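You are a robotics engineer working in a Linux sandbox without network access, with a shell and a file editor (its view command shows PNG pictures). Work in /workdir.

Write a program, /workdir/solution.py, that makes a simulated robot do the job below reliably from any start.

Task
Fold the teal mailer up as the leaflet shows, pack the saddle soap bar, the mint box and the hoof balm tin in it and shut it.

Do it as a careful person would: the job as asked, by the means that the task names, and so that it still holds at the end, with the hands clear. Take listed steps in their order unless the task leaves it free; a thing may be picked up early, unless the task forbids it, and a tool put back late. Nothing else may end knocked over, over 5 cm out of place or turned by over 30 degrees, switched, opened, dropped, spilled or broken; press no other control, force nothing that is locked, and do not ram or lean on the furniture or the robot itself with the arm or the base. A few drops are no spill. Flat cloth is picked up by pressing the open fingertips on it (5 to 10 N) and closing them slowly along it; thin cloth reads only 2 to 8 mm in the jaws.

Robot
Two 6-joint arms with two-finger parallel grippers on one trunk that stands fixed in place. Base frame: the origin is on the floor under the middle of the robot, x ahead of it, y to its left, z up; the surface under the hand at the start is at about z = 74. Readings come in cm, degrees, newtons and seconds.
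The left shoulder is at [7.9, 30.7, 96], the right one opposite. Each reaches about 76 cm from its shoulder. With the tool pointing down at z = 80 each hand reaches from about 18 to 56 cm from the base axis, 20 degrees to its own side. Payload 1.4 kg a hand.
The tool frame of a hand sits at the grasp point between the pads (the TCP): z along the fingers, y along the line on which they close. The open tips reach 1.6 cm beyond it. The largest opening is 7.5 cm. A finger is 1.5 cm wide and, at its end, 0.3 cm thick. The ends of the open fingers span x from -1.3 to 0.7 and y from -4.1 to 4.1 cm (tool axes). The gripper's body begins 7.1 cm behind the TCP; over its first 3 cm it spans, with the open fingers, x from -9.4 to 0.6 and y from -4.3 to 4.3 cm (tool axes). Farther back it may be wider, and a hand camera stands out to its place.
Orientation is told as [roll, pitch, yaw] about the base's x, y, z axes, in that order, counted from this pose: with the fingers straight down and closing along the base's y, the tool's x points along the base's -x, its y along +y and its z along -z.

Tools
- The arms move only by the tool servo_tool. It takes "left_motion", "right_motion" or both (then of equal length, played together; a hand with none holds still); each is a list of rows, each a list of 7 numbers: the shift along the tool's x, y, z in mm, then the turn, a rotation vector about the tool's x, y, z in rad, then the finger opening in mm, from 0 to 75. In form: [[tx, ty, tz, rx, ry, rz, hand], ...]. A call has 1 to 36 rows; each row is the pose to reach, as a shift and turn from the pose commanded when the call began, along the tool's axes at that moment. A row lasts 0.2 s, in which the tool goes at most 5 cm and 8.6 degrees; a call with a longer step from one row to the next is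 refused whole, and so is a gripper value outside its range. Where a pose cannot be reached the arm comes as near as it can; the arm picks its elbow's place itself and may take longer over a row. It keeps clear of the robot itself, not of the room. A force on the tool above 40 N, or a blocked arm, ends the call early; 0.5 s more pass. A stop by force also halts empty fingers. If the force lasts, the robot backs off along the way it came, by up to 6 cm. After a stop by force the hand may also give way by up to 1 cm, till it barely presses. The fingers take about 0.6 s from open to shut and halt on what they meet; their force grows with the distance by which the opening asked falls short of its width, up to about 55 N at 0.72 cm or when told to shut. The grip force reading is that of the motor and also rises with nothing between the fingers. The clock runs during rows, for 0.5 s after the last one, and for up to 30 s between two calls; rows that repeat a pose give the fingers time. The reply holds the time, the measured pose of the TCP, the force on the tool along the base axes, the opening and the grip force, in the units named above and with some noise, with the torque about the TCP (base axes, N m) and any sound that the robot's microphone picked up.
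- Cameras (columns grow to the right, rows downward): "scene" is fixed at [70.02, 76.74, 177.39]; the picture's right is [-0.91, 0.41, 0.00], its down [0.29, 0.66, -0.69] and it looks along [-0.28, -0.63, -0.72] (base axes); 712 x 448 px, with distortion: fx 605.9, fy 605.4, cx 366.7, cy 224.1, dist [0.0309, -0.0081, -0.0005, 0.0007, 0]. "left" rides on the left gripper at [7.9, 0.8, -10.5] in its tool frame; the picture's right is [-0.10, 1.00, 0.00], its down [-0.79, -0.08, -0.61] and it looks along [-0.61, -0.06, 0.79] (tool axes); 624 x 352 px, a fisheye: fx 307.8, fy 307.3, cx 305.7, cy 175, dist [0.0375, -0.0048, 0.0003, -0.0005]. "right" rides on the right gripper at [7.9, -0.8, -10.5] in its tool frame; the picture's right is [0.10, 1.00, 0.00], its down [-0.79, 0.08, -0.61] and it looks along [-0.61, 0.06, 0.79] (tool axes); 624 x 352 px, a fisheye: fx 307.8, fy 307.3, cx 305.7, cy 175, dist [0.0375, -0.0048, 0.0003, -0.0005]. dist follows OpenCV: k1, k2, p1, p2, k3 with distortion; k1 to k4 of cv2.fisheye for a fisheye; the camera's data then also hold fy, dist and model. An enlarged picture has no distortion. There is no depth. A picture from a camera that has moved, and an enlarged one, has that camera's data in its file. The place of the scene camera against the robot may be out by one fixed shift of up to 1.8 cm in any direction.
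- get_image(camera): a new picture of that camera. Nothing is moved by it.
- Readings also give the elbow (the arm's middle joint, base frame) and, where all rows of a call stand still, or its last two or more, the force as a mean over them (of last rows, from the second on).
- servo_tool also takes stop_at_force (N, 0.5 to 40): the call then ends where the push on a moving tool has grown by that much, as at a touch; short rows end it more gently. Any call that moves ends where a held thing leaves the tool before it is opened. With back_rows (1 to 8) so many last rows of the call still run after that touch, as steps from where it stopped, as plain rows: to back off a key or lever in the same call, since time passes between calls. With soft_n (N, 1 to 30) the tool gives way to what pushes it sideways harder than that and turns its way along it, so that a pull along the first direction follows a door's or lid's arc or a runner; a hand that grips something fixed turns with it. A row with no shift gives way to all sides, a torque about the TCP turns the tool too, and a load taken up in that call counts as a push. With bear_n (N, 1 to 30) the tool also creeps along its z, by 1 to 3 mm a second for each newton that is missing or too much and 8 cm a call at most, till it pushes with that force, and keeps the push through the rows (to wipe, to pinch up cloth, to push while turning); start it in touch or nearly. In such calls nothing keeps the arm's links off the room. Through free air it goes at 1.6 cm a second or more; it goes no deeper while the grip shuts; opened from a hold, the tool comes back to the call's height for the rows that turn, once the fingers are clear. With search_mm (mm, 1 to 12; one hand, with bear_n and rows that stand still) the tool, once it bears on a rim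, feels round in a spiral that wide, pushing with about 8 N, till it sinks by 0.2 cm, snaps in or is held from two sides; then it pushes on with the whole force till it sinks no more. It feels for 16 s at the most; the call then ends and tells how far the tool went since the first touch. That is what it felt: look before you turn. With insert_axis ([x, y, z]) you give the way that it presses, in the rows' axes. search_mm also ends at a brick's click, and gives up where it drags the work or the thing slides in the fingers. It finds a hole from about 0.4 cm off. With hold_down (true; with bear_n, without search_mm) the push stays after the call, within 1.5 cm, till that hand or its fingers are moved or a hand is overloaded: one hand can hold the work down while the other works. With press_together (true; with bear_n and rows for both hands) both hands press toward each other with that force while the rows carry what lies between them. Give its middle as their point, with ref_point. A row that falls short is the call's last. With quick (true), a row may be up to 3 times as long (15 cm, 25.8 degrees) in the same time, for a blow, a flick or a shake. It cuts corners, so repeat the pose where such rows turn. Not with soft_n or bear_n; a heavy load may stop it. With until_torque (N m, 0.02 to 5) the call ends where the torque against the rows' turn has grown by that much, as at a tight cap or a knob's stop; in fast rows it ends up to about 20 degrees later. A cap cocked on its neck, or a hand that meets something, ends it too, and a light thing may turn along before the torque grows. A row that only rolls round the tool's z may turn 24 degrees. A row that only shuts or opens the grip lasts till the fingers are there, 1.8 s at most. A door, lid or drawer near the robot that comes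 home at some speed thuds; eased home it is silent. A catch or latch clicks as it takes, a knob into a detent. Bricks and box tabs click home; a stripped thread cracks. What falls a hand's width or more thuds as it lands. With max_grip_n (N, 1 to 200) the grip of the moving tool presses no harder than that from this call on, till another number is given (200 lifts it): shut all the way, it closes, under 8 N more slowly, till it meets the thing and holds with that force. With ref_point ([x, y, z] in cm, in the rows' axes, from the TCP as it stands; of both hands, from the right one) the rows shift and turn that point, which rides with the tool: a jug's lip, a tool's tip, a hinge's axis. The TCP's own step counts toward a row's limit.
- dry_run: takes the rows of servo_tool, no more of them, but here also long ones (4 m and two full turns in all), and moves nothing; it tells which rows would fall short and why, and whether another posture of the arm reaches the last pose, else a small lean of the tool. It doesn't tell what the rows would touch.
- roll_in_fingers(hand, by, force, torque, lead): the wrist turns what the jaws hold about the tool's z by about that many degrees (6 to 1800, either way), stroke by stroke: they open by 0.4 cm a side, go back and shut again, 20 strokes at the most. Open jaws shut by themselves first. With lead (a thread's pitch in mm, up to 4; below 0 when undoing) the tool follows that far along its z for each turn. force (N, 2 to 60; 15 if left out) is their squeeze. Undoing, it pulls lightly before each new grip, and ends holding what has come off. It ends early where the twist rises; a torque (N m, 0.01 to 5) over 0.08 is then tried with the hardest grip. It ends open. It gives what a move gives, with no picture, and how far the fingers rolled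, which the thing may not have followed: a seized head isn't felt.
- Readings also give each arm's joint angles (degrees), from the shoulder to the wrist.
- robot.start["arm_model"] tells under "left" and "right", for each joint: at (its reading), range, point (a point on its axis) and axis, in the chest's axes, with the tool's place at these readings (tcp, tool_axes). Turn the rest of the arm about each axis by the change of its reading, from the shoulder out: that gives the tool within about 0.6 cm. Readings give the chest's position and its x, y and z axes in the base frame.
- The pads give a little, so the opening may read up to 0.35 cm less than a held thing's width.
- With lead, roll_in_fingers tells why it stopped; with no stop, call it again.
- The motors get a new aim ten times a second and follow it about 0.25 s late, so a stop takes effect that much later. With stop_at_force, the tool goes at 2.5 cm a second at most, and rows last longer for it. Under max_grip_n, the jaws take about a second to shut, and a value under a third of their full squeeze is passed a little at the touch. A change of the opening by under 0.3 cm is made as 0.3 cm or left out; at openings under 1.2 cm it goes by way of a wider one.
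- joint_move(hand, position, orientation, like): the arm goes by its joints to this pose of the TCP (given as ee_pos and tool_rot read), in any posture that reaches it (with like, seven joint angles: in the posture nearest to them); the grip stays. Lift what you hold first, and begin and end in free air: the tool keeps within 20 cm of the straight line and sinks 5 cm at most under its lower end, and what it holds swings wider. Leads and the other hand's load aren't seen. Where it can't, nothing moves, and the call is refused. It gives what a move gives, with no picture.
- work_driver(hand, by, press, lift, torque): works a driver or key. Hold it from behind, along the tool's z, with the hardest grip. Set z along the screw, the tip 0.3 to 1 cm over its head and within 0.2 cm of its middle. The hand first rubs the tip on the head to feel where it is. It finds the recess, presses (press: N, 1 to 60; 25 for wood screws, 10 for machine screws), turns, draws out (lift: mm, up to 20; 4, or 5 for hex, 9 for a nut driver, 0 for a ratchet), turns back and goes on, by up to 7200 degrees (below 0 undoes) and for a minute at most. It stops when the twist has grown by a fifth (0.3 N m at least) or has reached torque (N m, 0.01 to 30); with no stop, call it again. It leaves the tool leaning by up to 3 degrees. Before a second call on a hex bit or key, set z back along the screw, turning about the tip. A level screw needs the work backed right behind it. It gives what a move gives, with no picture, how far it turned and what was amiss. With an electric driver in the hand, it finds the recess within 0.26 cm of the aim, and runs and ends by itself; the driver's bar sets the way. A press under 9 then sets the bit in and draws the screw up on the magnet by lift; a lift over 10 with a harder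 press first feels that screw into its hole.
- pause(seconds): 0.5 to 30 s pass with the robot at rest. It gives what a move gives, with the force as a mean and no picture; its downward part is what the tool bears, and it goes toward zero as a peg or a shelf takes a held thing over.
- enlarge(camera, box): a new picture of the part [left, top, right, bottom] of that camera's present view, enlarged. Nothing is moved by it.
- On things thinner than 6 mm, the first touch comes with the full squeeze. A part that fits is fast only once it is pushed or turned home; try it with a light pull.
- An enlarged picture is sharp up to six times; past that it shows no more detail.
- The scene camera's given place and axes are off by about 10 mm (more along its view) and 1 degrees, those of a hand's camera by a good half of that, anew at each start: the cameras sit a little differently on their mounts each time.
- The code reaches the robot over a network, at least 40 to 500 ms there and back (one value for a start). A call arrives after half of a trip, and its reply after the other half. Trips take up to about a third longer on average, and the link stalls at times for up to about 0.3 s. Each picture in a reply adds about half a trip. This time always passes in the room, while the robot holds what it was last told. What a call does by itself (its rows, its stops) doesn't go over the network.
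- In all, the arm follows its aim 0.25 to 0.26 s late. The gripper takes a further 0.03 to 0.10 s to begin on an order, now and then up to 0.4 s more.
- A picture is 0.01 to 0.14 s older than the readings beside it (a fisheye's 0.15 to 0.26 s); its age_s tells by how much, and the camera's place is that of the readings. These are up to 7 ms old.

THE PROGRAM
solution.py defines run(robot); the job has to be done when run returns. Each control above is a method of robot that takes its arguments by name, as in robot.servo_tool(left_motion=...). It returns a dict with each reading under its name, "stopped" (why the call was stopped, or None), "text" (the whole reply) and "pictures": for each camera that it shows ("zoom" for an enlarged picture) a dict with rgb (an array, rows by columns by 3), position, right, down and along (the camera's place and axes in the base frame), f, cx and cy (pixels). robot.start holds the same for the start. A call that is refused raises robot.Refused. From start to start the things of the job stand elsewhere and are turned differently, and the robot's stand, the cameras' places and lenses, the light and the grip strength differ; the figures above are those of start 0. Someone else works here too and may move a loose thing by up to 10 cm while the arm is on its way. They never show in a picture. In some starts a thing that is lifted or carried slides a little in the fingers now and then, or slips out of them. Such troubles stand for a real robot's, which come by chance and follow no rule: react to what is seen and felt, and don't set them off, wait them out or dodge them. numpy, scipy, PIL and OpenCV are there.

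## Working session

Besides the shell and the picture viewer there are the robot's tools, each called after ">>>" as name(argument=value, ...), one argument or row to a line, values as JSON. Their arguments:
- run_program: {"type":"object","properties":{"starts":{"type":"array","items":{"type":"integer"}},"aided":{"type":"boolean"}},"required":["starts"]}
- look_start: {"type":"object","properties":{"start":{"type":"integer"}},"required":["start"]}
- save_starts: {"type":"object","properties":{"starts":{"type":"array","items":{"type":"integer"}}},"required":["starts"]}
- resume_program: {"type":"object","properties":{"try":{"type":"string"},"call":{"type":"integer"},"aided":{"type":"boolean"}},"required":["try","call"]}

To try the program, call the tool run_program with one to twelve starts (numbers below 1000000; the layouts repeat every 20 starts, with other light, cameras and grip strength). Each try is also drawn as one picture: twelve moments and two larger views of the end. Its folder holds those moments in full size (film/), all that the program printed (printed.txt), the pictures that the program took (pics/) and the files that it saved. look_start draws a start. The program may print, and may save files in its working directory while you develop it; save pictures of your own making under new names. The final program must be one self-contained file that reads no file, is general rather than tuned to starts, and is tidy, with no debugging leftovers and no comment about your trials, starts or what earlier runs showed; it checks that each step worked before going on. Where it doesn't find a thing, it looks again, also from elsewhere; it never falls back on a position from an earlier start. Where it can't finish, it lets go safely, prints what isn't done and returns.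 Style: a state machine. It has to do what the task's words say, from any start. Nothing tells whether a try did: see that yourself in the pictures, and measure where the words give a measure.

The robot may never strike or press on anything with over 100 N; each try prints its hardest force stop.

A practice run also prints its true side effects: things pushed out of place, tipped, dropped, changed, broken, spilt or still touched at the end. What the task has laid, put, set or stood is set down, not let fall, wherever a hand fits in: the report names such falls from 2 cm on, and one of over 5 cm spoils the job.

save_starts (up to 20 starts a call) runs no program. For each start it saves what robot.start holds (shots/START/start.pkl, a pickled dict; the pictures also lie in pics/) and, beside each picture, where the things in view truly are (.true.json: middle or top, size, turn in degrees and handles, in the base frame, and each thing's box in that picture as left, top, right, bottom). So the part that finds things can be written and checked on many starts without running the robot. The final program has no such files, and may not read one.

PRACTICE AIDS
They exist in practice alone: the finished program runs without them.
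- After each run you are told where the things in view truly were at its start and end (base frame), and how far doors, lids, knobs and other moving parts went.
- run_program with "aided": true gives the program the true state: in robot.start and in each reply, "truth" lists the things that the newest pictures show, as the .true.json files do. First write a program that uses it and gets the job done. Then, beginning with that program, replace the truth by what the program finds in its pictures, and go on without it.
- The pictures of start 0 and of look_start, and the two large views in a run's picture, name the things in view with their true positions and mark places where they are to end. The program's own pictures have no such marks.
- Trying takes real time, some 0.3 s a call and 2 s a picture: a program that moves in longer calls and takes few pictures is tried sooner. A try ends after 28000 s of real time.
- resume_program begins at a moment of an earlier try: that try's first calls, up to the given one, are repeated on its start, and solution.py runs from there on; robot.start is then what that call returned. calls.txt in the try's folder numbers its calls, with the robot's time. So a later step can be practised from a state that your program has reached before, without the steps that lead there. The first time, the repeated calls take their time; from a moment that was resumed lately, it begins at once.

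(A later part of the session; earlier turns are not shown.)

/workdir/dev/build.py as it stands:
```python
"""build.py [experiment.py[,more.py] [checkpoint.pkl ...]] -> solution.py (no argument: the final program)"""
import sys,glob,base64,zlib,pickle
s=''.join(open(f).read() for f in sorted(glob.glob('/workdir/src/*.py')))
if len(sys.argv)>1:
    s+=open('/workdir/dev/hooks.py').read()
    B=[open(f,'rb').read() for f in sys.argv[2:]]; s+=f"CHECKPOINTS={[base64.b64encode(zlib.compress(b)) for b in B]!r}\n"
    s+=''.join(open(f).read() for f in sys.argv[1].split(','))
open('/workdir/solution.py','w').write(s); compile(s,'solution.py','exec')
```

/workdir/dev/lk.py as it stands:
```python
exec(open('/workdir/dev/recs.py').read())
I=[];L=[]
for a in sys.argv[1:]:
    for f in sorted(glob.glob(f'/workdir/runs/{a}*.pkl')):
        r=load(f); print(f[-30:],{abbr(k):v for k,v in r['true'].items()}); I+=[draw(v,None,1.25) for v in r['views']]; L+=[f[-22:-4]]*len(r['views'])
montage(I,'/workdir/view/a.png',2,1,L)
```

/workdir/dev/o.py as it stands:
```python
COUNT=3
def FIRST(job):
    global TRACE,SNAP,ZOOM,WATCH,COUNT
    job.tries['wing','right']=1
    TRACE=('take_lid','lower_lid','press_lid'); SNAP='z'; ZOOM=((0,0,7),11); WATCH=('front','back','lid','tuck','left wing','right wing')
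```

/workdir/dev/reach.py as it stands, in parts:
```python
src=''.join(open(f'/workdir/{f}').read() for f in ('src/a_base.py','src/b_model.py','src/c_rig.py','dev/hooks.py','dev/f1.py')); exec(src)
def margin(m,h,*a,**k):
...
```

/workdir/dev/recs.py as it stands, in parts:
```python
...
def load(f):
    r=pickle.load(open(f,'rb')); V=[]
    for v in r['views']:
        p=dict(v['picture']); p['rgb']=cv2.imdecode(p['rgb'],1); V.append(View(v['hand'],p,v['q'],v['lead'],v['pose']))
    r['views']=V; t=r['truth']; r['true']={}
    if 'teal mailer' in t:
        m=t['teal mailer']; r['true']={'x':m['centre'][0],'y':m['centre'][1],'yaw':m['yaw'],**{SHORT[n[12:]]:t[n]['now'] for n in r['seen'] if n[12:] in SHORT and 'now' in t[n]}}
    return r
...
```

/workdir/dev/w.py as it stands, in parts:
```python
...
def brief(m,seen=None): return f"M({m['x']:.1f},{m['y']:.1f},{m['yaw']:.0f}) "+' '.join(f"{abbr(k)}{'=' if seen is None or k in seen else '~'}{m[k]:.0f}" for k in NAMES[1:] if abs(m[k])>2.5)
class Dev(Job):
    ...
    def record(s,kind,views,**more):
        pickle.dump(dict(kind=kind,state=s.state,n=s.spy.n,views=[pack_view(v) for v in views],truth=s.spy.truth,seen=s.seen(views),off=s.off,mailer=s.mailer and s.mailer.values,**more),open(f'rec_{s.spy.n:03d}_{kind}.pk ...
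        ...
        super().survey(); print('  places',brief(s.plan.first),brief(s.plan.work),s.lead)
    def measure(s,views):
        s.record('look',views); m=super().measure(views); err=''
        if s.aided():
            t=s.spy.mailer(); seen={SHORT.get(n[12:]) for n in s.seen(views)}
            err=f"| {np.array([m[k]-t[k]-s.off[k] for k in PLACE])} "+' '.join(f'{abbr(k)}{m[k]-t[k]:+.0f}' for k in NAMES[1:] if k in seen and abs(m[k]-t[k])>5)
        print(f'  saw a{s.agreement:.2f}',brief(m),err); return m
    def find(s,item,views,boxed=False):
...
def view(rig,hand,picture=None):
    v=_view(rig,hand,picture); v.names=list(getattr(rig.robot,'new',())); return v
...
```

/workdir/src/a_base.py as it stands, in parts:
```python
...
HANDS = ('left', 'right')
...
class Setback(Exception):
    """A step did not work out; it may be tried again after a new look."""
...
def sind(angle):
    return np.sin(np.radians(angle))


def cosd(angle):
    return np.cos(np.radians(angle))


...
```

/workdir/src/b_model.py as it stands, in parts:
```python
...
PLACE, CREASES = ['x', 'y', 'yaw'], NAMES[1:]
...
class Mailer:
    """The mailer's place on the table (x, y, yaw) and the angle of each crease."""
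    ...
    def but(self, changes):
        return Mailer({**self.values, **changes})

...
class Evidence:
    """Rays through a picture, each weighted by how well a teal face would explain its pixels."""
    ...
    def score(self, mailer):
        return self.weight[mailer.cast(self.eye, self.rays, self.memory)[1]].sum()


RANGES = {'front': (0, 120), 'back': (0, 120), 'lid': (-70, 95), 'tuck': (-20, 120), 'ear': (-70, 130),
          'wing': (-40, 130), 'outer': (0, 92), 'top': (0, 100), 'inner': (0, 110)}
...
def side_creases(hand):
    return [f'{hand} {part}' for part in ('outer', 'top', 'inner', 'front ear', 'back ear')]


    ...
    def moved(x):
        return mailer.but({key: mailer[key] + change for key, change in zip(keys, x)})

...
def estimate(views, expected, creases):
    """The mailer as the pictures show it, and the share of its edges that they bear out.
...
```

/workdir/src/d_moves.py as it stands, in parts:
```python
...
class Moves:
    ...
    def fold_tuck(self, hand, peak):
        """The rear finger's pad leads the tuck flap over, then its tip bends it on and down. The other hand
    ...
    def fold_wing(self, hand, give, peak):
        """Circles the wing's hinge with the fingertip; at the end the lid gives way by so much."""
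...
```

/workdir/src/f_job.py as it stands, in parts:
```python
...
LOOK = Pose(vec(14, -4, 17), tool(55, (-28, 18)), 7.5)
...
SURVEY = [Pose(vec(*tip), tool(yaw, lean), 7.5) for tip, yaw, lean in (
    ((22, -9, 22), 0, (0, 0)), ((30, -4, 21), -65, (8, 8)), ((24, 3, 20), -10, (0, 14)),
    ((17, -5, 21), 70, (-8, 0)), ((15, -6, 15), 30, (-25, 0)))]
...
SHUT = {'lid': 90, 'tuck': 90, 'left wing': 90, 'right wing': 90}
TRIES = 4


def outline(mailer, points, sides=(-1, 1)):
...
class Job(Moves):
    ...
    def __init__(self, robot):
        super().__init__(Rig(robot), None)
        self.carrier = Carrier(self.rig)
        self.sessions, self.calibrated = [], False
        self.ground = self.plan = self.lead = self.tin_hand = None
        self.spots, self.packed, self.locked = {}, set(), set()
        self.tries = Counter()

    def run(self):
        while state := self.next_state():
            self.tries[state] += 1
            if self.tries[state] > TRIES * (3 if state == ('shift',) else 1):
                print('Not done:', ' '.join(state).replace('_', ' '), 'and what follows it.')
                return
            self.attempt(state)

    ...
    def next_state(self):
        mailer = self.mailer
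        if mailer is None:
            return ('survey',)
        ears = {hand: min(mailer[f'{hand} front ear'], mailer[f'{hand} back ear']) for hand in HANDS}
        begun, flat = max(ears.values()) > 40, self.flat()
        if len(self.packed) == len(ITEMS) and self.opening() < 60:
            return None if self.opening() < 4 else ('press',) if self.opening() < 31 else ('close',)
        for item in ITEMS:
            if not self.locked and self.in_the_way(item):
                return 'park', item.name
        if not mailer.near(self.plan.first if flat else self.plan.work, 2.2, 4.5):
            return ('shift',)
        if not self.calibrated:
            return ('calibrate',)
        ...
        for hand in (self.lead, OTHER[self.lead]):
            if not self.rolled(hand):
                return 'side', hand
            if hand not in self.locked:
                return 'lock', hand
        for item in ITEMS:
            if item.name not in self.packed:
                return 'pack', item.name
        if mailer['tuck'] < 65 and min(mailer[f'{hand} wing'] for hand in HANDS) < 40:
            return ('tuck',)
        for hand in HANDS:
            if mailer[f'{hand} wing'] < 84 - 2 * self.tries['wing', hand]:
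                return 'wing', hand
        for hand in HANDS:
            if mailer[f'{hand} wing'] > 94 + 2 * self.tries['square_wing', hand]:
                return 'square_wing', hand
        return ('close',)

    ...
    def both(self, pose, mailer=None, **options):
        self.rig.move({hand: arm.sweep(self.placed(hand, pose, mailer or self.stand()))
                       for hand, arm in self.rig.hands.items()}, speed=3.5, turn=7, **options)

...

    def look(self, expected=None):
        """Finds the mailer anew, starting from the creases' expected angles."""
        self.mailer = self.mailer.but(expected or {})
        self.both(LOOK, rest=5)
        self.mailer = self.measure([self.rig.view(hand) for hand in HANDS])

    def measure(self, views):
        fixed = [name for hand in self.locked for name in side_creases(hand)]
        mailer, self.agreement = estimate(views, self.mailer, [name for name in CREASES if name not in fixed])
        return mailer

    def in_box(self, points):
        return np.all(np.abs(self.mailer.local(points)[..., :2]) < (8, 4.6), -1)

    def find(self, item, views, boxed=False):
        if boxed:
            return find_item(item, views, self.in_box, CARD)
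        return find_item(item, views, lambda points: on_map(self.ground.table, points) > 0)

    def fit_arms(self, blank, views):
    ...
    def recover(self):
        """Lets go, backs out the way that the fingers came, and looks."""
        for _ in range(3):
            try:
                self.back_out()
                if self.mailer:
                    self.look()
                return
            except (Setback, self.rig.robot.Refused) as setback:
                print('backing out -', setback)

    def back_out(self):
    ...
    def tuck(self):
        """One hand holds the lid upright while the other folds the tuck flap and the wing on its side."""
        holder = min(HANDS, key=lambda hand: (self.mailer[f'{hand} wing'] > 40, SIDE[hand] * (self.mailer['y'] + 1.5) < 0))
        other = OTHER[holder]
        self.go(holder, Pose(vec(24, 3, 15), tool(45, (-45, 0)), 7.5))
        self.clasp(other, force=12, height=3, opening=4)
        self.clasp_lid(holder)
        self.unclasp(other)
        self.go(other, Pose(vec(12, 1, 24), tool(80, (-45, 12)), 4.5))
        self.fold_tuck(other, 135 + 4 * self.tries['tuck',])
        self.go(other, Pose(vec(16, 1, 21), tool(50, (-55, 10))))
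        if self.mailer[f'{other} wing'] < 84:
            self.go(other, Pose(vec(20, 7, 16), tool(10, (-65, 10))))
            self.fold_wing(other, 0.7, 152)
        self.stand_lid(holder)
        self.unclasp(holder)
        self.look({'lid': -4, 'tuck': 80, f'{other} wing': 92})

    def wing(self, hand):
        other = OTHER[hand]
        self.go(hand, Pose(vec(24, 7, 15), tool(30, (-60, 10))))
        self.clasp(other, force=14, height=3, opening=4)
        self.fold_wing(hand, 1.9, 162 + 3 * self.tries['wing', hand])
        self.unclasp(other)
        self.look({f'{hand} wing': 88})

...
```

```bash
cd /workdir; cat runs/103_start17/log.txt | cut -c1-150; ls runs/103_start17/pics/*zoom.png | wc -l
```

```text
389 t1038 square_wing left
  saw a0.82 M(40.4,-0.9,-91) front=89 back=90 lid=-17 tuck=98 lfe=90 lbe=90 lw=90 lo=90 lt=90 li=90 rfe=90 rbe=90 rw=83 ro=90 rt=90 ri=90 | [ 0.16  0.
398 t1056 close
    401 take_lid r tip=[-0.2  7.6 20.5] e=[-0.1 -0.1 -0.1] dR=[ 0.  0. -0.] g=6.02
        M(40.9,-1.3,74.1,-92) tuck=97 lid=-16 rw=81 lw=89 back=89
    403 take_lid r tip=[ 0.   7.5 17.3] e=[ 0.1 -0.2 -0.3] dR=[-0. -1.  0.] g=6.02
        M(40.9,-1.3,74.1,-92) tuck=104 lid=-16 rw=81 lw=89 back=89
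    405 take_lid r tip=[ 0.3  1.5 12.4] e=[ 0.4  0.7 -0.6] dR=[ 2. -1. -0.] g=3.58
        M(40.9,-1.3,74.1,-92) tuck=134 lid=15 rw=81 lw=89 back=91 front=90
    407 take_lid r tip=[ 0.3  1.4 12.3] e=[ 0.4  0.6 -0.3] dR=[ 1. -1. -0.] g=2.62
        M(40.5,-1.2,74.1,-93) tuck=145 lid=17 rw=81 lw=89 back=91 front=90
    409 lower_lid r tip=[ 0.4 -2.6  7.7] e=[ 0.5 -0.5 -0.9] dR=[-1. -2.  0.] g=2.66
        M(39.7,-1.3,74.1,-93) tuck=149 lid=68 front=90 rw=89 back=91 lw=89
    411 lower_lid r tip=[ 0.1 -2.4  9.6] e=[0.2 1.3 0.3] dR=[ 3. -0. -1.] g=4.90
        M(39.7,-1.3,74.1,-93) lid=52 tuck=123 rw=88 front=90 back=91 lw=89
    413 press_lid r tip=[ 0.2 -2.2  9. ] e=[0.2 1.8 1.7] dR=[ 4.  0. -1.] g=5.02
        M(39.7,-1.3,74.8,-93) lid=66 tuck=123 front=90 rw=88 back=90 lw=89
    416 let_go r tip=[-0.1 -3.7 12.4] e=[-0.   0.3  0.1] dR=[ 1. -0. -0.] g=4.83
        M(39.5,-1.0,74.1,-94) tuck=96 lid=53 rw=88 front=90 lw=89 back=90
  saw a0.84 M(39.0,-0.7,-93) front=104 back=91 lid=53 tuck=99 lfe=90 lbe=90 lw=89 lo=90 lt=90 li=90 rfe=90 rbe=90 rw=92 ro=90 rt=90 ri=90 | [ 0.08 -0.
420 t1102 close
    423 take_lid r tip=[ 0.2 -2.8 13.4] e=[ 0.3 -0.8 -0.5] dR=[-2. -1.  1.] g=6.05
        M(39.5,-1.0,74.1,-94) tuck=96 lid=53 rw=88 front=90 lw=89 back=90
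    425 take_lid r tip=[ 0.6 -2.7 10.1] e=[ 0.6 -0.6 -0.9] dR=[-1. -2.  0.] g=6.05
        M(39.5,-1.0,74.1,-94) tuck=97 lid=53 rw=88 front=90 lw=89 back=90
    427 take_lid r tip=[ 0.7 -2.6  8.8] e=[ 0.8 -0.9 -1.3] dR=[-2. -2.  0.] g=3.68
        M(39.6,-1.0,74.1,-94) tuck=113 lid=66 front=91 rw=88 back=90 lw=89
    429 take_lid r tip=[ 0.7 -2.6  8.5] e=[ 0.8 -1.1 -1.4] dR=[-2. -2.  0.] g=2.62
        M(39.7,-1.0,74.1,-94) tuck=130 lid=70 front=91 rw=89 back=91 lw=89
    431 lower_lid r tip=[ 0.9 -3.1  6.9] e=[ 0.9 -1.  -1.6] dR=[-2. -3.  1.] g=2.62
        M(39.7,-1.1,74.1,-93) tuck=126 lid=81 front=91 rw=89 back=91 lw=89
    433 lower_lid r tip=[ 0.6 -3.4  8.5] e=[ 0.6  0.3 -0.8] dR=[ 1. -2. -1.] g=4.99
        M(39.7,-1.1,74.1,-93) lid=77 tuck=100 front=90 rw=89 back=91 lw=89
    435 press_lid r tip=[ 0.6 -3.9  6.8] e=[ 0.7  0.1 -0.5] dR=[-0. -2. -1.] g=4.96
        M(39.7,-1.1,74.1,-93) lid=92 tuck=96 front=89 rw=89 back=91 lw=89
    438 let_go r tip=[-0.5 -3.3 12.7] e=[-0.4  0.7  0.3] dR=[ 1.  1. -0.] g=4.99
        M(39.7,-1.0,74.1,-94) lid=71 tuck=104 front=89 rw=89 lw=89 back=91
  saw a0.85 M(39.2,-0.7,-93) front=89 back=92 lid=70 tuck=108 lfe=90 lbe=90 lw=90 lo=90 lt=90 li=90 rfe=90 rbe=90 rw=90 ro=90 rt=90 ri=90 | [ 0.09 -0.
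16
```

```bash
cd /workdir; python3 - <<'E'
import pickle,glob
for r in ('086_start1','086_start5','085_start2'):
    for f in sorted(glob.glob(f'runs/{r}/ck_*.pkl'))[-2:]:
        t=pickle.load(open(f,'rb'))['truth']; print(f,{k[12:]:v.get('now') for k,v in t.items() if any(w in k for w in('lid','tuck','back wall','front wall'))})
E
tail -22 runs/085_start2/log.txt | cut -c1-160; tail -14 runs/078_start7/log.txt | cut -c1-200; tail -5 runs/086_start1/log.txt | cut -c1-200
```

```text
runs/086_start1/ck_383.pkl {'right lid wing': 94.9, 'back wall': 88.9, 'lid': -49.3, 'left lid wing': 88.6, 'tuck flap': 79.1, 'front wall': 89.5}
runs/086_start1/ck_397.pkl {'right lid wing': 94.9, 'back wall': 88.9, 'lid': 91.3, 'left lid wing': 89.1, 'tuck flap': 79.1, 'front wall': 89.2}
runs/086_start5/ck_453.pkl {'right lid wing': 84.6, 'back wall': 89.2, 'front wall': 89.8, 'left lid wing': 91.2, 'lid': -48.3, 'tuck flap': 82.7}
runs/086_start5/ck_467.pkl {'right lid wing': 89.1, 'back wall': 89.2, 'front wall': 89.8, 'left lid wing': 91.2, 'lid': 91.4, 'tuck flap': 82.7}
runs/085_start2/ck_385.pkl {'front wall': 90.2, 'back wall': 90.3, 'left lid wing': 97.5, 'lid': -16.1, 'right lid wing': 81.7, 'tuck flap': 81.9}
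runs/085_start2/ck_408.pkl {'front wall': 89.2, 'back wall': 91.2, 'left lid wing': 97.5, 'lid': 91.4, 'right lid wing': 89.1, 'tuck flap': 88.2}
367 t885 wing right
  saw a0.73 M(39.8,-0.6,-90) front=89 back=91 lid=-18 tuck=84 lfe=90 lbe=90 lw=99 lo=90 lt=90 li=90 rfe=90 rbe=90 rw=83 ro=90 rt=90 ri=90 | [ 0.08 -0.07  0.28] 
385 t930 close
    388 take_lid r tip=[-0.1  8.1 21.4] e=[-0.1  0.   0.1] dR=[0. 0. 0.] g=5.98
        M(39.1,-0.5,74.1,-90) tuck=82 lid=-16 rw=82 lw=98
    390 take_lid r tip=[ 0.1  7.8 18.1] e=[ 0.2 -0.2 -0.2] dR=[-0. -1.  0.] g=5.98
        M(39.1,-0.5,74.1,-90) tuck=89 lid=-16 rw=82 lw=98
    392 take_lid r tip=[ 0.1  0.9 13.2] e=[0.1 0.1 0.2] dR=[ 0.  0. -0.] g=3.75
        M(39.4,-0.5,74.1,-89) tuck=116 lid=24 rw=83 lw=98
   ! 394 stopped in row 4 (right hand): the held thing left the tool; the commanded pose is now the measured one ['stopped in row 4 (right hand): the held thing
    395 take_lid r tip=[-0.   0.1 12.8] e=[ 0.  -0.6  0.2] dR=[-1.  0.  0.] g=2.73
        M(39.9,-0.5,74.1,-89) tuck=116 lid=37 rw=88 lw=98
    397 lower_lid r tip=[ 0.4 -3.4  7. ] e=[ 0.4 -1.3 -1.5] dR=[-3. -2.  1.] g=2.73
        M(39.9,-0.5,74.1,-89) tuck=98 lid=81 rw=89 lw=98
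    399 lower_lid r tip=[ 0.6 -3.7  8.5] e=[ 0.6 -0.  -0.8] dR=[-0. -2. -1.] g=4.84
        M(39.9,-0.6,74.1,-89) tuck=99 lid=79 rw=89 lw=98
    401 press_lid r tip=[ 0.7 -4.1  6.9] e=[ 0.8 -0.1 -0.5] dR=[-1. -2. -1.] g=5.12
        M(39.9,-0.6,74.1,-89) lid=92 tuck=88 rw=89 lw=98
    404 let_go r tip=[-0.5 -3.5 12.7] e=[-0.4  0.5  0.4] dR=[ 2.  1. -0.] g=5.12
        M(39.9,-0.6,74.1,-89) lid=91 tuck=88 rw=89 lw=98
  saw a0.85 M(40.6,-0.8,-89) front=89 back=92 lid=88 tuck=110 lfe=90 lbe=90 lw=90 lo=90 lt=90 li=90 rfe=90 rbe=90 rw=90 ro=90 rt=90 ri=90 | [ 0.1  -0.09  0.75] 
end 408 t974
#277 t620 r[ 0.8 -0.6 11.9] e[ 0.3  0.  -0.3] g2.76/3 M(39.7,-1.6,-93) tilt0 front=90 back=91 lid=26 tuck=138 lfe~90 lbe~89 lw=93 lo~90 lt=95 li~85 rfe~90 rbe=90 rw=89 ro=90 rt=81 ri=98 ? 
None
#278 t620 pinched M(39.7,-1.6,-93) tilt0 front=90 back=91 lid=26 tuck=138 lfe~90 lbe~89 lw=93 lo~90 lt=95 li~85 rfe~90 rbe=90 rw=89 ro=90 rt=81 ri=98 ? 
saved lid_taken call 278
#280 t623 r[ 1.  -1.1 10.2] e[ 0.5 -0.6 -0.7] g2.76/3 M(39.3,-1.8,-94) tilt0 front=90 back=91 lid=45 tuck=139 lfe~90 lbe~89 lw=93 lo~90 lt=95 li~85 rfe=90 rbe~90 rw=88 ro=90 rt=81 ri=98 ? 
#282 t626 r[ 1.  -1.9  8.9] e[ 0.5 -0.6 -0.8] g2.79/4 M(39.2,-1.9,-93) tilt0 front=90 back=91 lid=58 tuck=138 lfe~90 lbe~89 lw=93 lo~90 lt=95 li~85 rfe=90 rbe~90 rw=88 ro=90 rt=81 ri=98 ? 
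#284 t628 r[ 1.  -2.6  7. ] e[ 0.5 -0.7 -1.1] g2.79/4 M(39.1,-2.0,-93) tilt0 front=90 back=91 lid=76 tuck=137 lfe~90 lbe~89 lw=93 lo~90 lt=95 li~85 rfe=90 rbe~90 rw=89 ro=90 rt=81 ri=98 ? 
#286 t632 r[ 1.1 -1.   7.9] e[ 0.6  0.3 -0.6] g4.95/0 M(39.2,-2.1,-93) tilt0 front=90 back=91 lid=74 tuck=102 lfe~90 lbe~89 lw=93 lo~90 lt=95 li~85 rfe=90 rbe~90 rw=89 ro=90 rt=81 ri=98 ? 
#288 t634 r[ 1.1 -1.3  7. ] e[ 0.6  0.2 -0.5] g4.95/0 M(39.1,-2.1,-93) tilt0 front=90 back=91 lid=83 tuck=96 lfe~90 lbe~89 lw=93 lo~90 lt=95 li~85 rfe=90 rbe~90 rw=89 ro=90 rt=81 ri=98 ? 
#290 t636 r[ 1.2 -1.3  6.2] e[ 0.7  0.3 -0.4] g4.95/0 M(39.1,-2.1,-93) tilt0 front=89 back=91 lid=92 tuck=88 lfe~90 lbe~89 lw=93 lo~90 lt=95 li~85 rfe=90 rbe~90 rw=89 ro=90 rt=81 ri=98 ? 
#292 t638 r[ 1.3 -1.5  6. ] e[ 0.8  0.1 -0.6] g4.92/0 M(39.1,-2.1,-93) tilt0 front=89 back=91 lid=92 tuck=88 lfe~90 lbe~89 lw=93 lo~90 lt=95 li~85 rfe=90 rbe~90 rw=89 ro=90 rt=81 ri=98 ? 
#294 t641 r[ 1.7 -1.8  5.3] e[ 1.2 -0.2 -1.3] g4.92/0 M(39.1,-2.1,-93) tilt0 front=89 back=91 lid=92 tuck=88 lfe~90 lbe~89 lw=93 lo~90 lt=95 li~85 rfe=90 rbe~90 rw=89 ro=90 rt=81 ri=98 ? 
#297 t648 free M(39.1,-2.1,-93) tilt0 front=89 back=91 lid=91 tuck=88 lfe=90 lbe~89 lw=93 lo~90 lt=95 li~85 rfe=90 rbe~90 rw=89 ro~90 rt=81 ri=98 ? 
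saved shut call 297
364 t1020 wing left
  saw a0.71 M(40.3,-2.3,-91) front=89 back=90 lid=-16 tuck=81 lfe=90 lbe=90 lw=89 lo=90 lt=90 li=90 rfe=90 rbe=90 rw=97 ro=90 rt=90 ri=90 | [ 0.1   0.09 -0.16] lt+10 li-9 rt+9 ri-8
383 t1071 close
  saw a0.83 M(39.4,-2.7,-91) front=89 back=92 lid=87 tuck=105 lfe=90 lbe=90 lw=90 lo=90 lt=90 li=90 rfe=90 rbe=90 rw=90 ro=90 rt=90 ri=90 | [-0.02 -0.11  0.3 ] lt+10 li-9 rt+9 ri-8
end 397 t1116
```

```bash
cd /workdir
python3 - <<'E'
p='src/f_job.py'; s=open(p).read()
s=s.replace("if mailer['tuck'] < 65 and","if mailer['tuck'] < 58 and")
s=s.replace("if mailer[f'{hand} wing'] < 84 - 2 * self.tries['wing', hand]:","if mailer[f'{hand} wing'] < 87 - self.tries['wing', hand]:")
s=s.replace("self.fold_tuck(other, 135 + 4 * self.tries['tuck',])","self.fold_tuck(other, 117 + 7 * self.tries['tuck',])")
s=s.replace("self.fold_wing(other, 0.7, 152)","self.fold_wing(other, 0.7, 156)").replace("self.look({'lid': -4, 'tuck': 80,","self.look({'lid': -4, 'tuck': 74,")
s=s.replace("self.fold_wing(hand, 1.9, 162 + 3 * self.tries['wing', hand])","self.fold_wing(hand, 2.2, 164 + 2 * self.tries['wing', hand])")
a=s.index("    def look(self"); b=s.index("    def in_box")
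s=s[:a]+'''    def look(self, expected=None):
        """Finds the mailer anew, starting from the creases' expected angles; if need be, from elsewhere too."""
        self.mailer, self.lost, views = self.mailer.but(expected or {}), True, []
        for pose in (LOOK, SURVEY[0], SURVEY[3]):
            self.both(pose, rest=5)
            views += [self.rig.view(hand) for hand in HANDS]
            mailer, agreement = self.measure(views, self.mailer)
            if agreement < LEAST_AGREEMENT:
                mailer, agreement = self.measure(views, search_near(views, self.mailer))
            if agreement >= LEAST_AGREEMENT:
                self.mailer, self.lost = mailer, False
                return
        raise Setback('the mailer is not to be made out')

    def measure(self, views, expected):
        fixed = [name for hand in self.locked for name in side_creases(hand)]
        return estimate(views, expected, [name for name in CREASES if name not in fixed])

'''+s[b:]
s=s.replace("TRIES = 4\n","TRIES = 4\nLEAST_AGREEMENT = 0.55\n")
s=s.replace("self.sessions, self.calibrated = [], False","self.sessions, self.calibrated, self.lost = [], False, False")
s=s.replace("""            return ('survey',)
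""","""            return ('survey',)
        if self.lost:
            return ('look',)
""")
s=s.replace("""                self.back_out()
                if self.mailer:
                    self.look()
                return
""","""                return self.back_out()
""").replace('''        """Lets go, backs out the way that the fingers came, and looks."""
''','''        """Lets go and backs out the way that the fingers came; the mailer has then to be found anew."""
        self.lost = self.mailer is not None
''')
s=s.replace("""            if self.tries[state] > TRIES * (3 if state == ('shift',) else 1):""","""            if self.tries[state] > TRIES * (3 if state[0] in ('shift', 'look') else 1):""")
open(p,'w').write(s)
p='src/b_model.py'; s=open(p).read()
s=s.replace('''RANGES = {''','''def search_near(views, expected):
    """The rough place of a mailer that is folded as expected but has been moved."""
    evidence, shifts = [Evidence(view, expected.origin) for view in views], np.arange(-12, 13, 4)
    return max((expected.but({'x': expected['x'] + x, 'y': expected['y'] + y, 'yaw': expected['yaw'] + yaw})
                for x in shifts for y in shifts for yaw in range(-45, 46, 15)),
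               key=lambda mailer: sum(part.score(mailer) for part in evidence))


RANGES = {''')
open(p,'w').write(s)
p='dev/w.py'; s=open(p).read()
s=s.replace("""    def measure(s,views):
        s.record('look',views); m=super().measure(views); err=''""","""    lost=False
    def measure(s,views,expected):
        s.record('look',views); m,s.agreement=super().measure(views,expected); err=''""").replace("brief(m),err); return m","brief(m),err); return m,s.agreement")
open(p,'w').write(s)
E
python3 dev/build.py; cat dev/recs.py | tail -16; grep -n "saw\|^[0-9]" runs/086_start0/log.txt | cut -c1-130 | sed -n 8,24p; ls runs/086_start0/rec*look* | head -12
```

```text
def abbr(n): return ''.join(w[0] for w in n.split()) if ' ' in n else n
def brief(m): return f"M({m['x']:.1f},{m['y']:.1f},{m['yaw']:.0f}) "+' '.join(f"{abbr(k)}={m[k]:.0f}" for k in NAMES[1:] if abs(m[k])>2.5)
def load(f):
    r=pickle.load(open(f,'rb')); V=[]
    for v in r['views']:
        p=dict(v['picture']); p['rgb']=cv2.imdecode(p['rgb'],1); V.append(View(v['hand'],p,v['q'],v['lead'],v['pose']))
    r['views']=V; t=r['truth']; r['true']={}
    if 'teal mailer' in t:
        m=t['teal mailer']; r['true']={'x':m['centre'][0],'y':m['centre'][1],'yaw':m['yaw'],**{SHORT[n[12:]]:t[n]['now'] for n in r['seen'] if n[12:] in SHORT and 'now' in t[n]}}
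    return r
def draw(v,m,z=1.3):
    im=cv2.resize(v.rgb[...,::-1],None,fx=z,fy=z,interpolation=cv2.INTER_CUBIC)
    if m is None: return im
    P=m.place(RIM_PANEL,RIM_POINT); px=v.project(P); d,_=m.cast(v.eye,unit(P-v.eye)); vis=d>np.linalg.norm(P-v.eye,axis=1)-.5
    for p in px[vis]: cv2.circle(im,tuple(int(c) for c in (p+.5)*z),1,(0,0,255),-1)
    return im
25:  saw a0.88 M(37.8,-0.4,-94) lfe=3 lbe=3 | [-0.   -0.48  0.59] 
26:76 t181 calibrate
28:  saw a0.88 M(38.0,-1.1,-95)  | [-0.01  0.01 -0.14] 
29:119 t272 shift
30:  saw a0.89 M(38.4,-0.3,-92)  | [ 0.08  0.01 -0.04] 
31:126 t292 crease
32:  saw a0.91 M(38.3,0.3,-93) front=20 back=37 lfe=4 rw=10 | [ 0.14 -0.09 -0.03] 
33:155 t375 shift
34:  saw a0.90 M(38.7,3.1,-90) front=20 back=35 lfe=4 rw=9 | [ 0.13 -0.05 -0.85] 
35:162 t397 back_wall
38:  saw a0.13 M(38.6,-4.2,-87) front=38 lid=-10 tuck=-20 lfe=77 lbe=-5 lw=-15 lo=51 lt=-7 li=-11 rfe=-15 rbe=-13 rw=-40 | [ 5.64 
39:173 t429 shift
40:  saw a0.19 M(30.6,3.3,-90) front=52 back=39 lid=-43 tuck=24 lfe=-20 lbe=61 lw=-41 lo=13 lt=-8 li=-11 rfe=110 rbe=125 rw=35 ro=
41:180 t452 shift
42:  saw a0.31 M(33.3,7.5,-125) front=66 back=16 lid=-23 lfe=-30 lbe=9 lo=15 lt=97 li=4 rfe=37 rbe=-31 rw=-25 | [-0.88 -1.49 -0.15
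43:187 t475 shift
45:  saw a0.58 M(34.3,9.6,-125) front=75 lfe=9 lbe=4 lo=4 rfe=8 rw=7 ro=4 | [ 0.16  0.66 -0.19] front+54 lfe+9 rfe+8
runs/086_start0/rec_061_look.pkl
runs/086_start0/rec_069_look.pkl
runs/086_start0/rec_076_look.pkl
runs/086_start0/rec_119_look.pkl
runs/086_start0/rec_126_look.pkl
runs/086_start0/rec_155_look.pkl
runs/086_start0/rec_162_look.pkl
runs/086_start0/rec_173_look.pkl
runs/086_start0/rec_180_look.pkl
runs/086_start0/rec_187_look.pkl
runs/086_start0/rec_195_look.pkl
runs/086_start0/rec_203_look.pkl
```

```bash
cd /workdir; cat > /tmp/a.py <<'E'
exec(open('/workdir/dev/recs.py').read())
def test(f,exp):
    r=load(f); e=Mailer(exp or r['mailer']); t=time.time(); m0=search_near(r['views'],e); t1=time.time(); m,a=estimate(r['views'],m0,CREASES)
    print(f[-22:],'from',brief(e)[:22],'->',brief(m0)[:20],f'{t1-t:.1f}s a{a:.2f}',brief(m)[:70],'true',[r['true'][k] for k in PLACE])
test('/workdir/runs/086_start0/rec_173_look.pkl',None)
rng=np.random.default_rng(0)
for f in ('086_start17/rec_094','086_start17/rec_159','086_start17/rec_238','086_start17/rec_389'):
    f=f'/workdir/runs/{f}_look.pkl'; v=load(f)['mailer']
    for _ in range(2):
        a=rng.uniform(0,360); test(f,{**v,'x':v['x']+10*cosd(a),'y':v['y']+10*sind(a),'yaw':v['yaw']+rng.uniform(-30,30)})
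E
OMP_NUM_THREADS=1 python3 /tmp/a.py
```

```text
tart0/rec_173_look.pkl from M(38.7,3.1,-90) front= -> M(34.7,-8.9,-135) fr 4.1s a0.11 M(35.4,-3.8,-182) front=39 lid=-5 tuck=-10 lfe=-57 lbe=9 lw=128 rfe=-5 true [32.6, 5.3, -120.0]
art17/rec_094_look.pkl from M(32.5,-6.6,-106)  -> M(40.5,1.4,-91)  3.6s a0.88 M(39.1,1.0,-93)  true [39.7, 0.6, -94.0]
art17/rec_094_look.pkl from M(48.7,3.6,-122)  -> M(40.7,-0.4,-92)  3.7s a0.89 M(39.1,1.0,-93)  true [39.7, 0.6, -94.0]
art17/rec_159_look.pkl from M(43.1,-8.8,-68) front -> M(39.1,-0.8,-98) fro 4.5s a0.90 M(39.5,0.4,-93) front=87 back=88 lid=-41 lfe=-18 lbe=-40 li=5 rfe=-18  true [39.9, -0.1, -94.0]
art17/rec_159_look.pkl from M(31.4,-5.8,-79) front -> M(39.4,2.2,-94) fron 4.0s a0.90 M(39.5,0.4,-93) front=87 back=88 lid=-41 lfe=-18 lbe=-40 li=5 rfe=-18  true [39.9, -0.1, -94.0]
art17/rec_238_look.pkl from M(29.8,-2.7,-64) front -> M(41.8,1.3,-94) fron 3.5s a0.82 M(40.2,0.4,-89) front=88 back=90 lid=-45 lfe=100 lbe=97 rfe=86 rbe=90  true [40.7, -0.1, -90.0]
art17/rec_238_look.pkl from M(43.4,-9.2,-120) fron -> M(39.4,-1.2,-90) fro 4.2s a0.81 M(40.2,0.4,-89) front=88 back=90 lid=-45 lfe=100 lbe=97 lt=5 rfe=86 rb true [40.7, -0.1, -90.0]
art17/rec_389_look.pkl from M(46.3,-8.8,-120) fron -> M(42.3,-0.8,-105) fr 4.6s a0.80 M(40.5,-0.8,-91) front=89 back=91 lid=-19 tuck=98 lfe=91 lbe=90 lw=100 true [40.9, -1.3, -92.0]
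art17/rec_389_look.pkl from M(38.7,-10.9,-111) fro -> M(42.7,-2.9,-111) fr 4.3s a0.80 M(40.5,-0.8,-91) front=89 back=91 lid=-19 tuck=98 lfe=91 lbe=90 lw=100 true [40.9, -1.3, -92.0]
```

```bash
cd /workdir; sed -n 35,38p runs/086_start0/log.txt | cut -c1-300; python3 dev/lk.py 086_start0/rec_173
```

```text
162 t397 back_wall
   ! 169 stopped in row 6 (left hand): the force on the tool passed its limit at 42 N (the readings are from after the stop); the commanded pose is now the measured one []
back_wall - stopped in row 6 (left hand): the force on the tool passed its limit at 42 N (the readings are from after the stop); the commanded pose is now the measured one
  saw a0.13 M(38.6,-4.2,-87) front=38 lid=-10 tuck=-20 lfe=77 lbe=-5 lw=-15 lo=51 lt=-7 li=-11 rfe=-15 rbe=-13 rw=-40 | [ 5.64 -8.04 35.67] front+17 lfe+76 lo+51 lt-7 li-11 rfe-15 rbe-14 rw-50
ns/086_start0/rec_173_look.pkl {'x': 32.6, 'y': 5.3, 'yaw': -120.0, 'lfe': 0.7, 'rt': 0.1, 'lt': 0.4, 'rbe': 1.3, 'lo': 0.1, 'li': 0.2, 'ro': 0.0, 'rfe': 0.0, 'front': 20.7, 'ri': -0.0, 'rw': 9.6}
```

View /workdir/view/a.png

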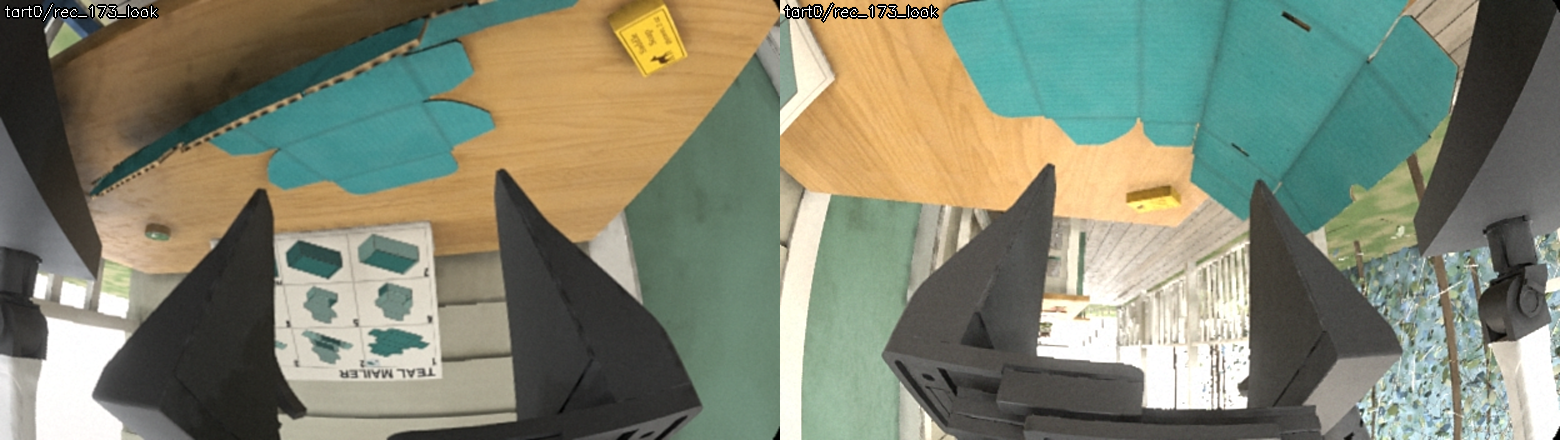

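```bash
cd /workdir
: > dev/o.py; python3 dev/build.py dev/w.py,dev/o.py
```

```text
(no output)
```

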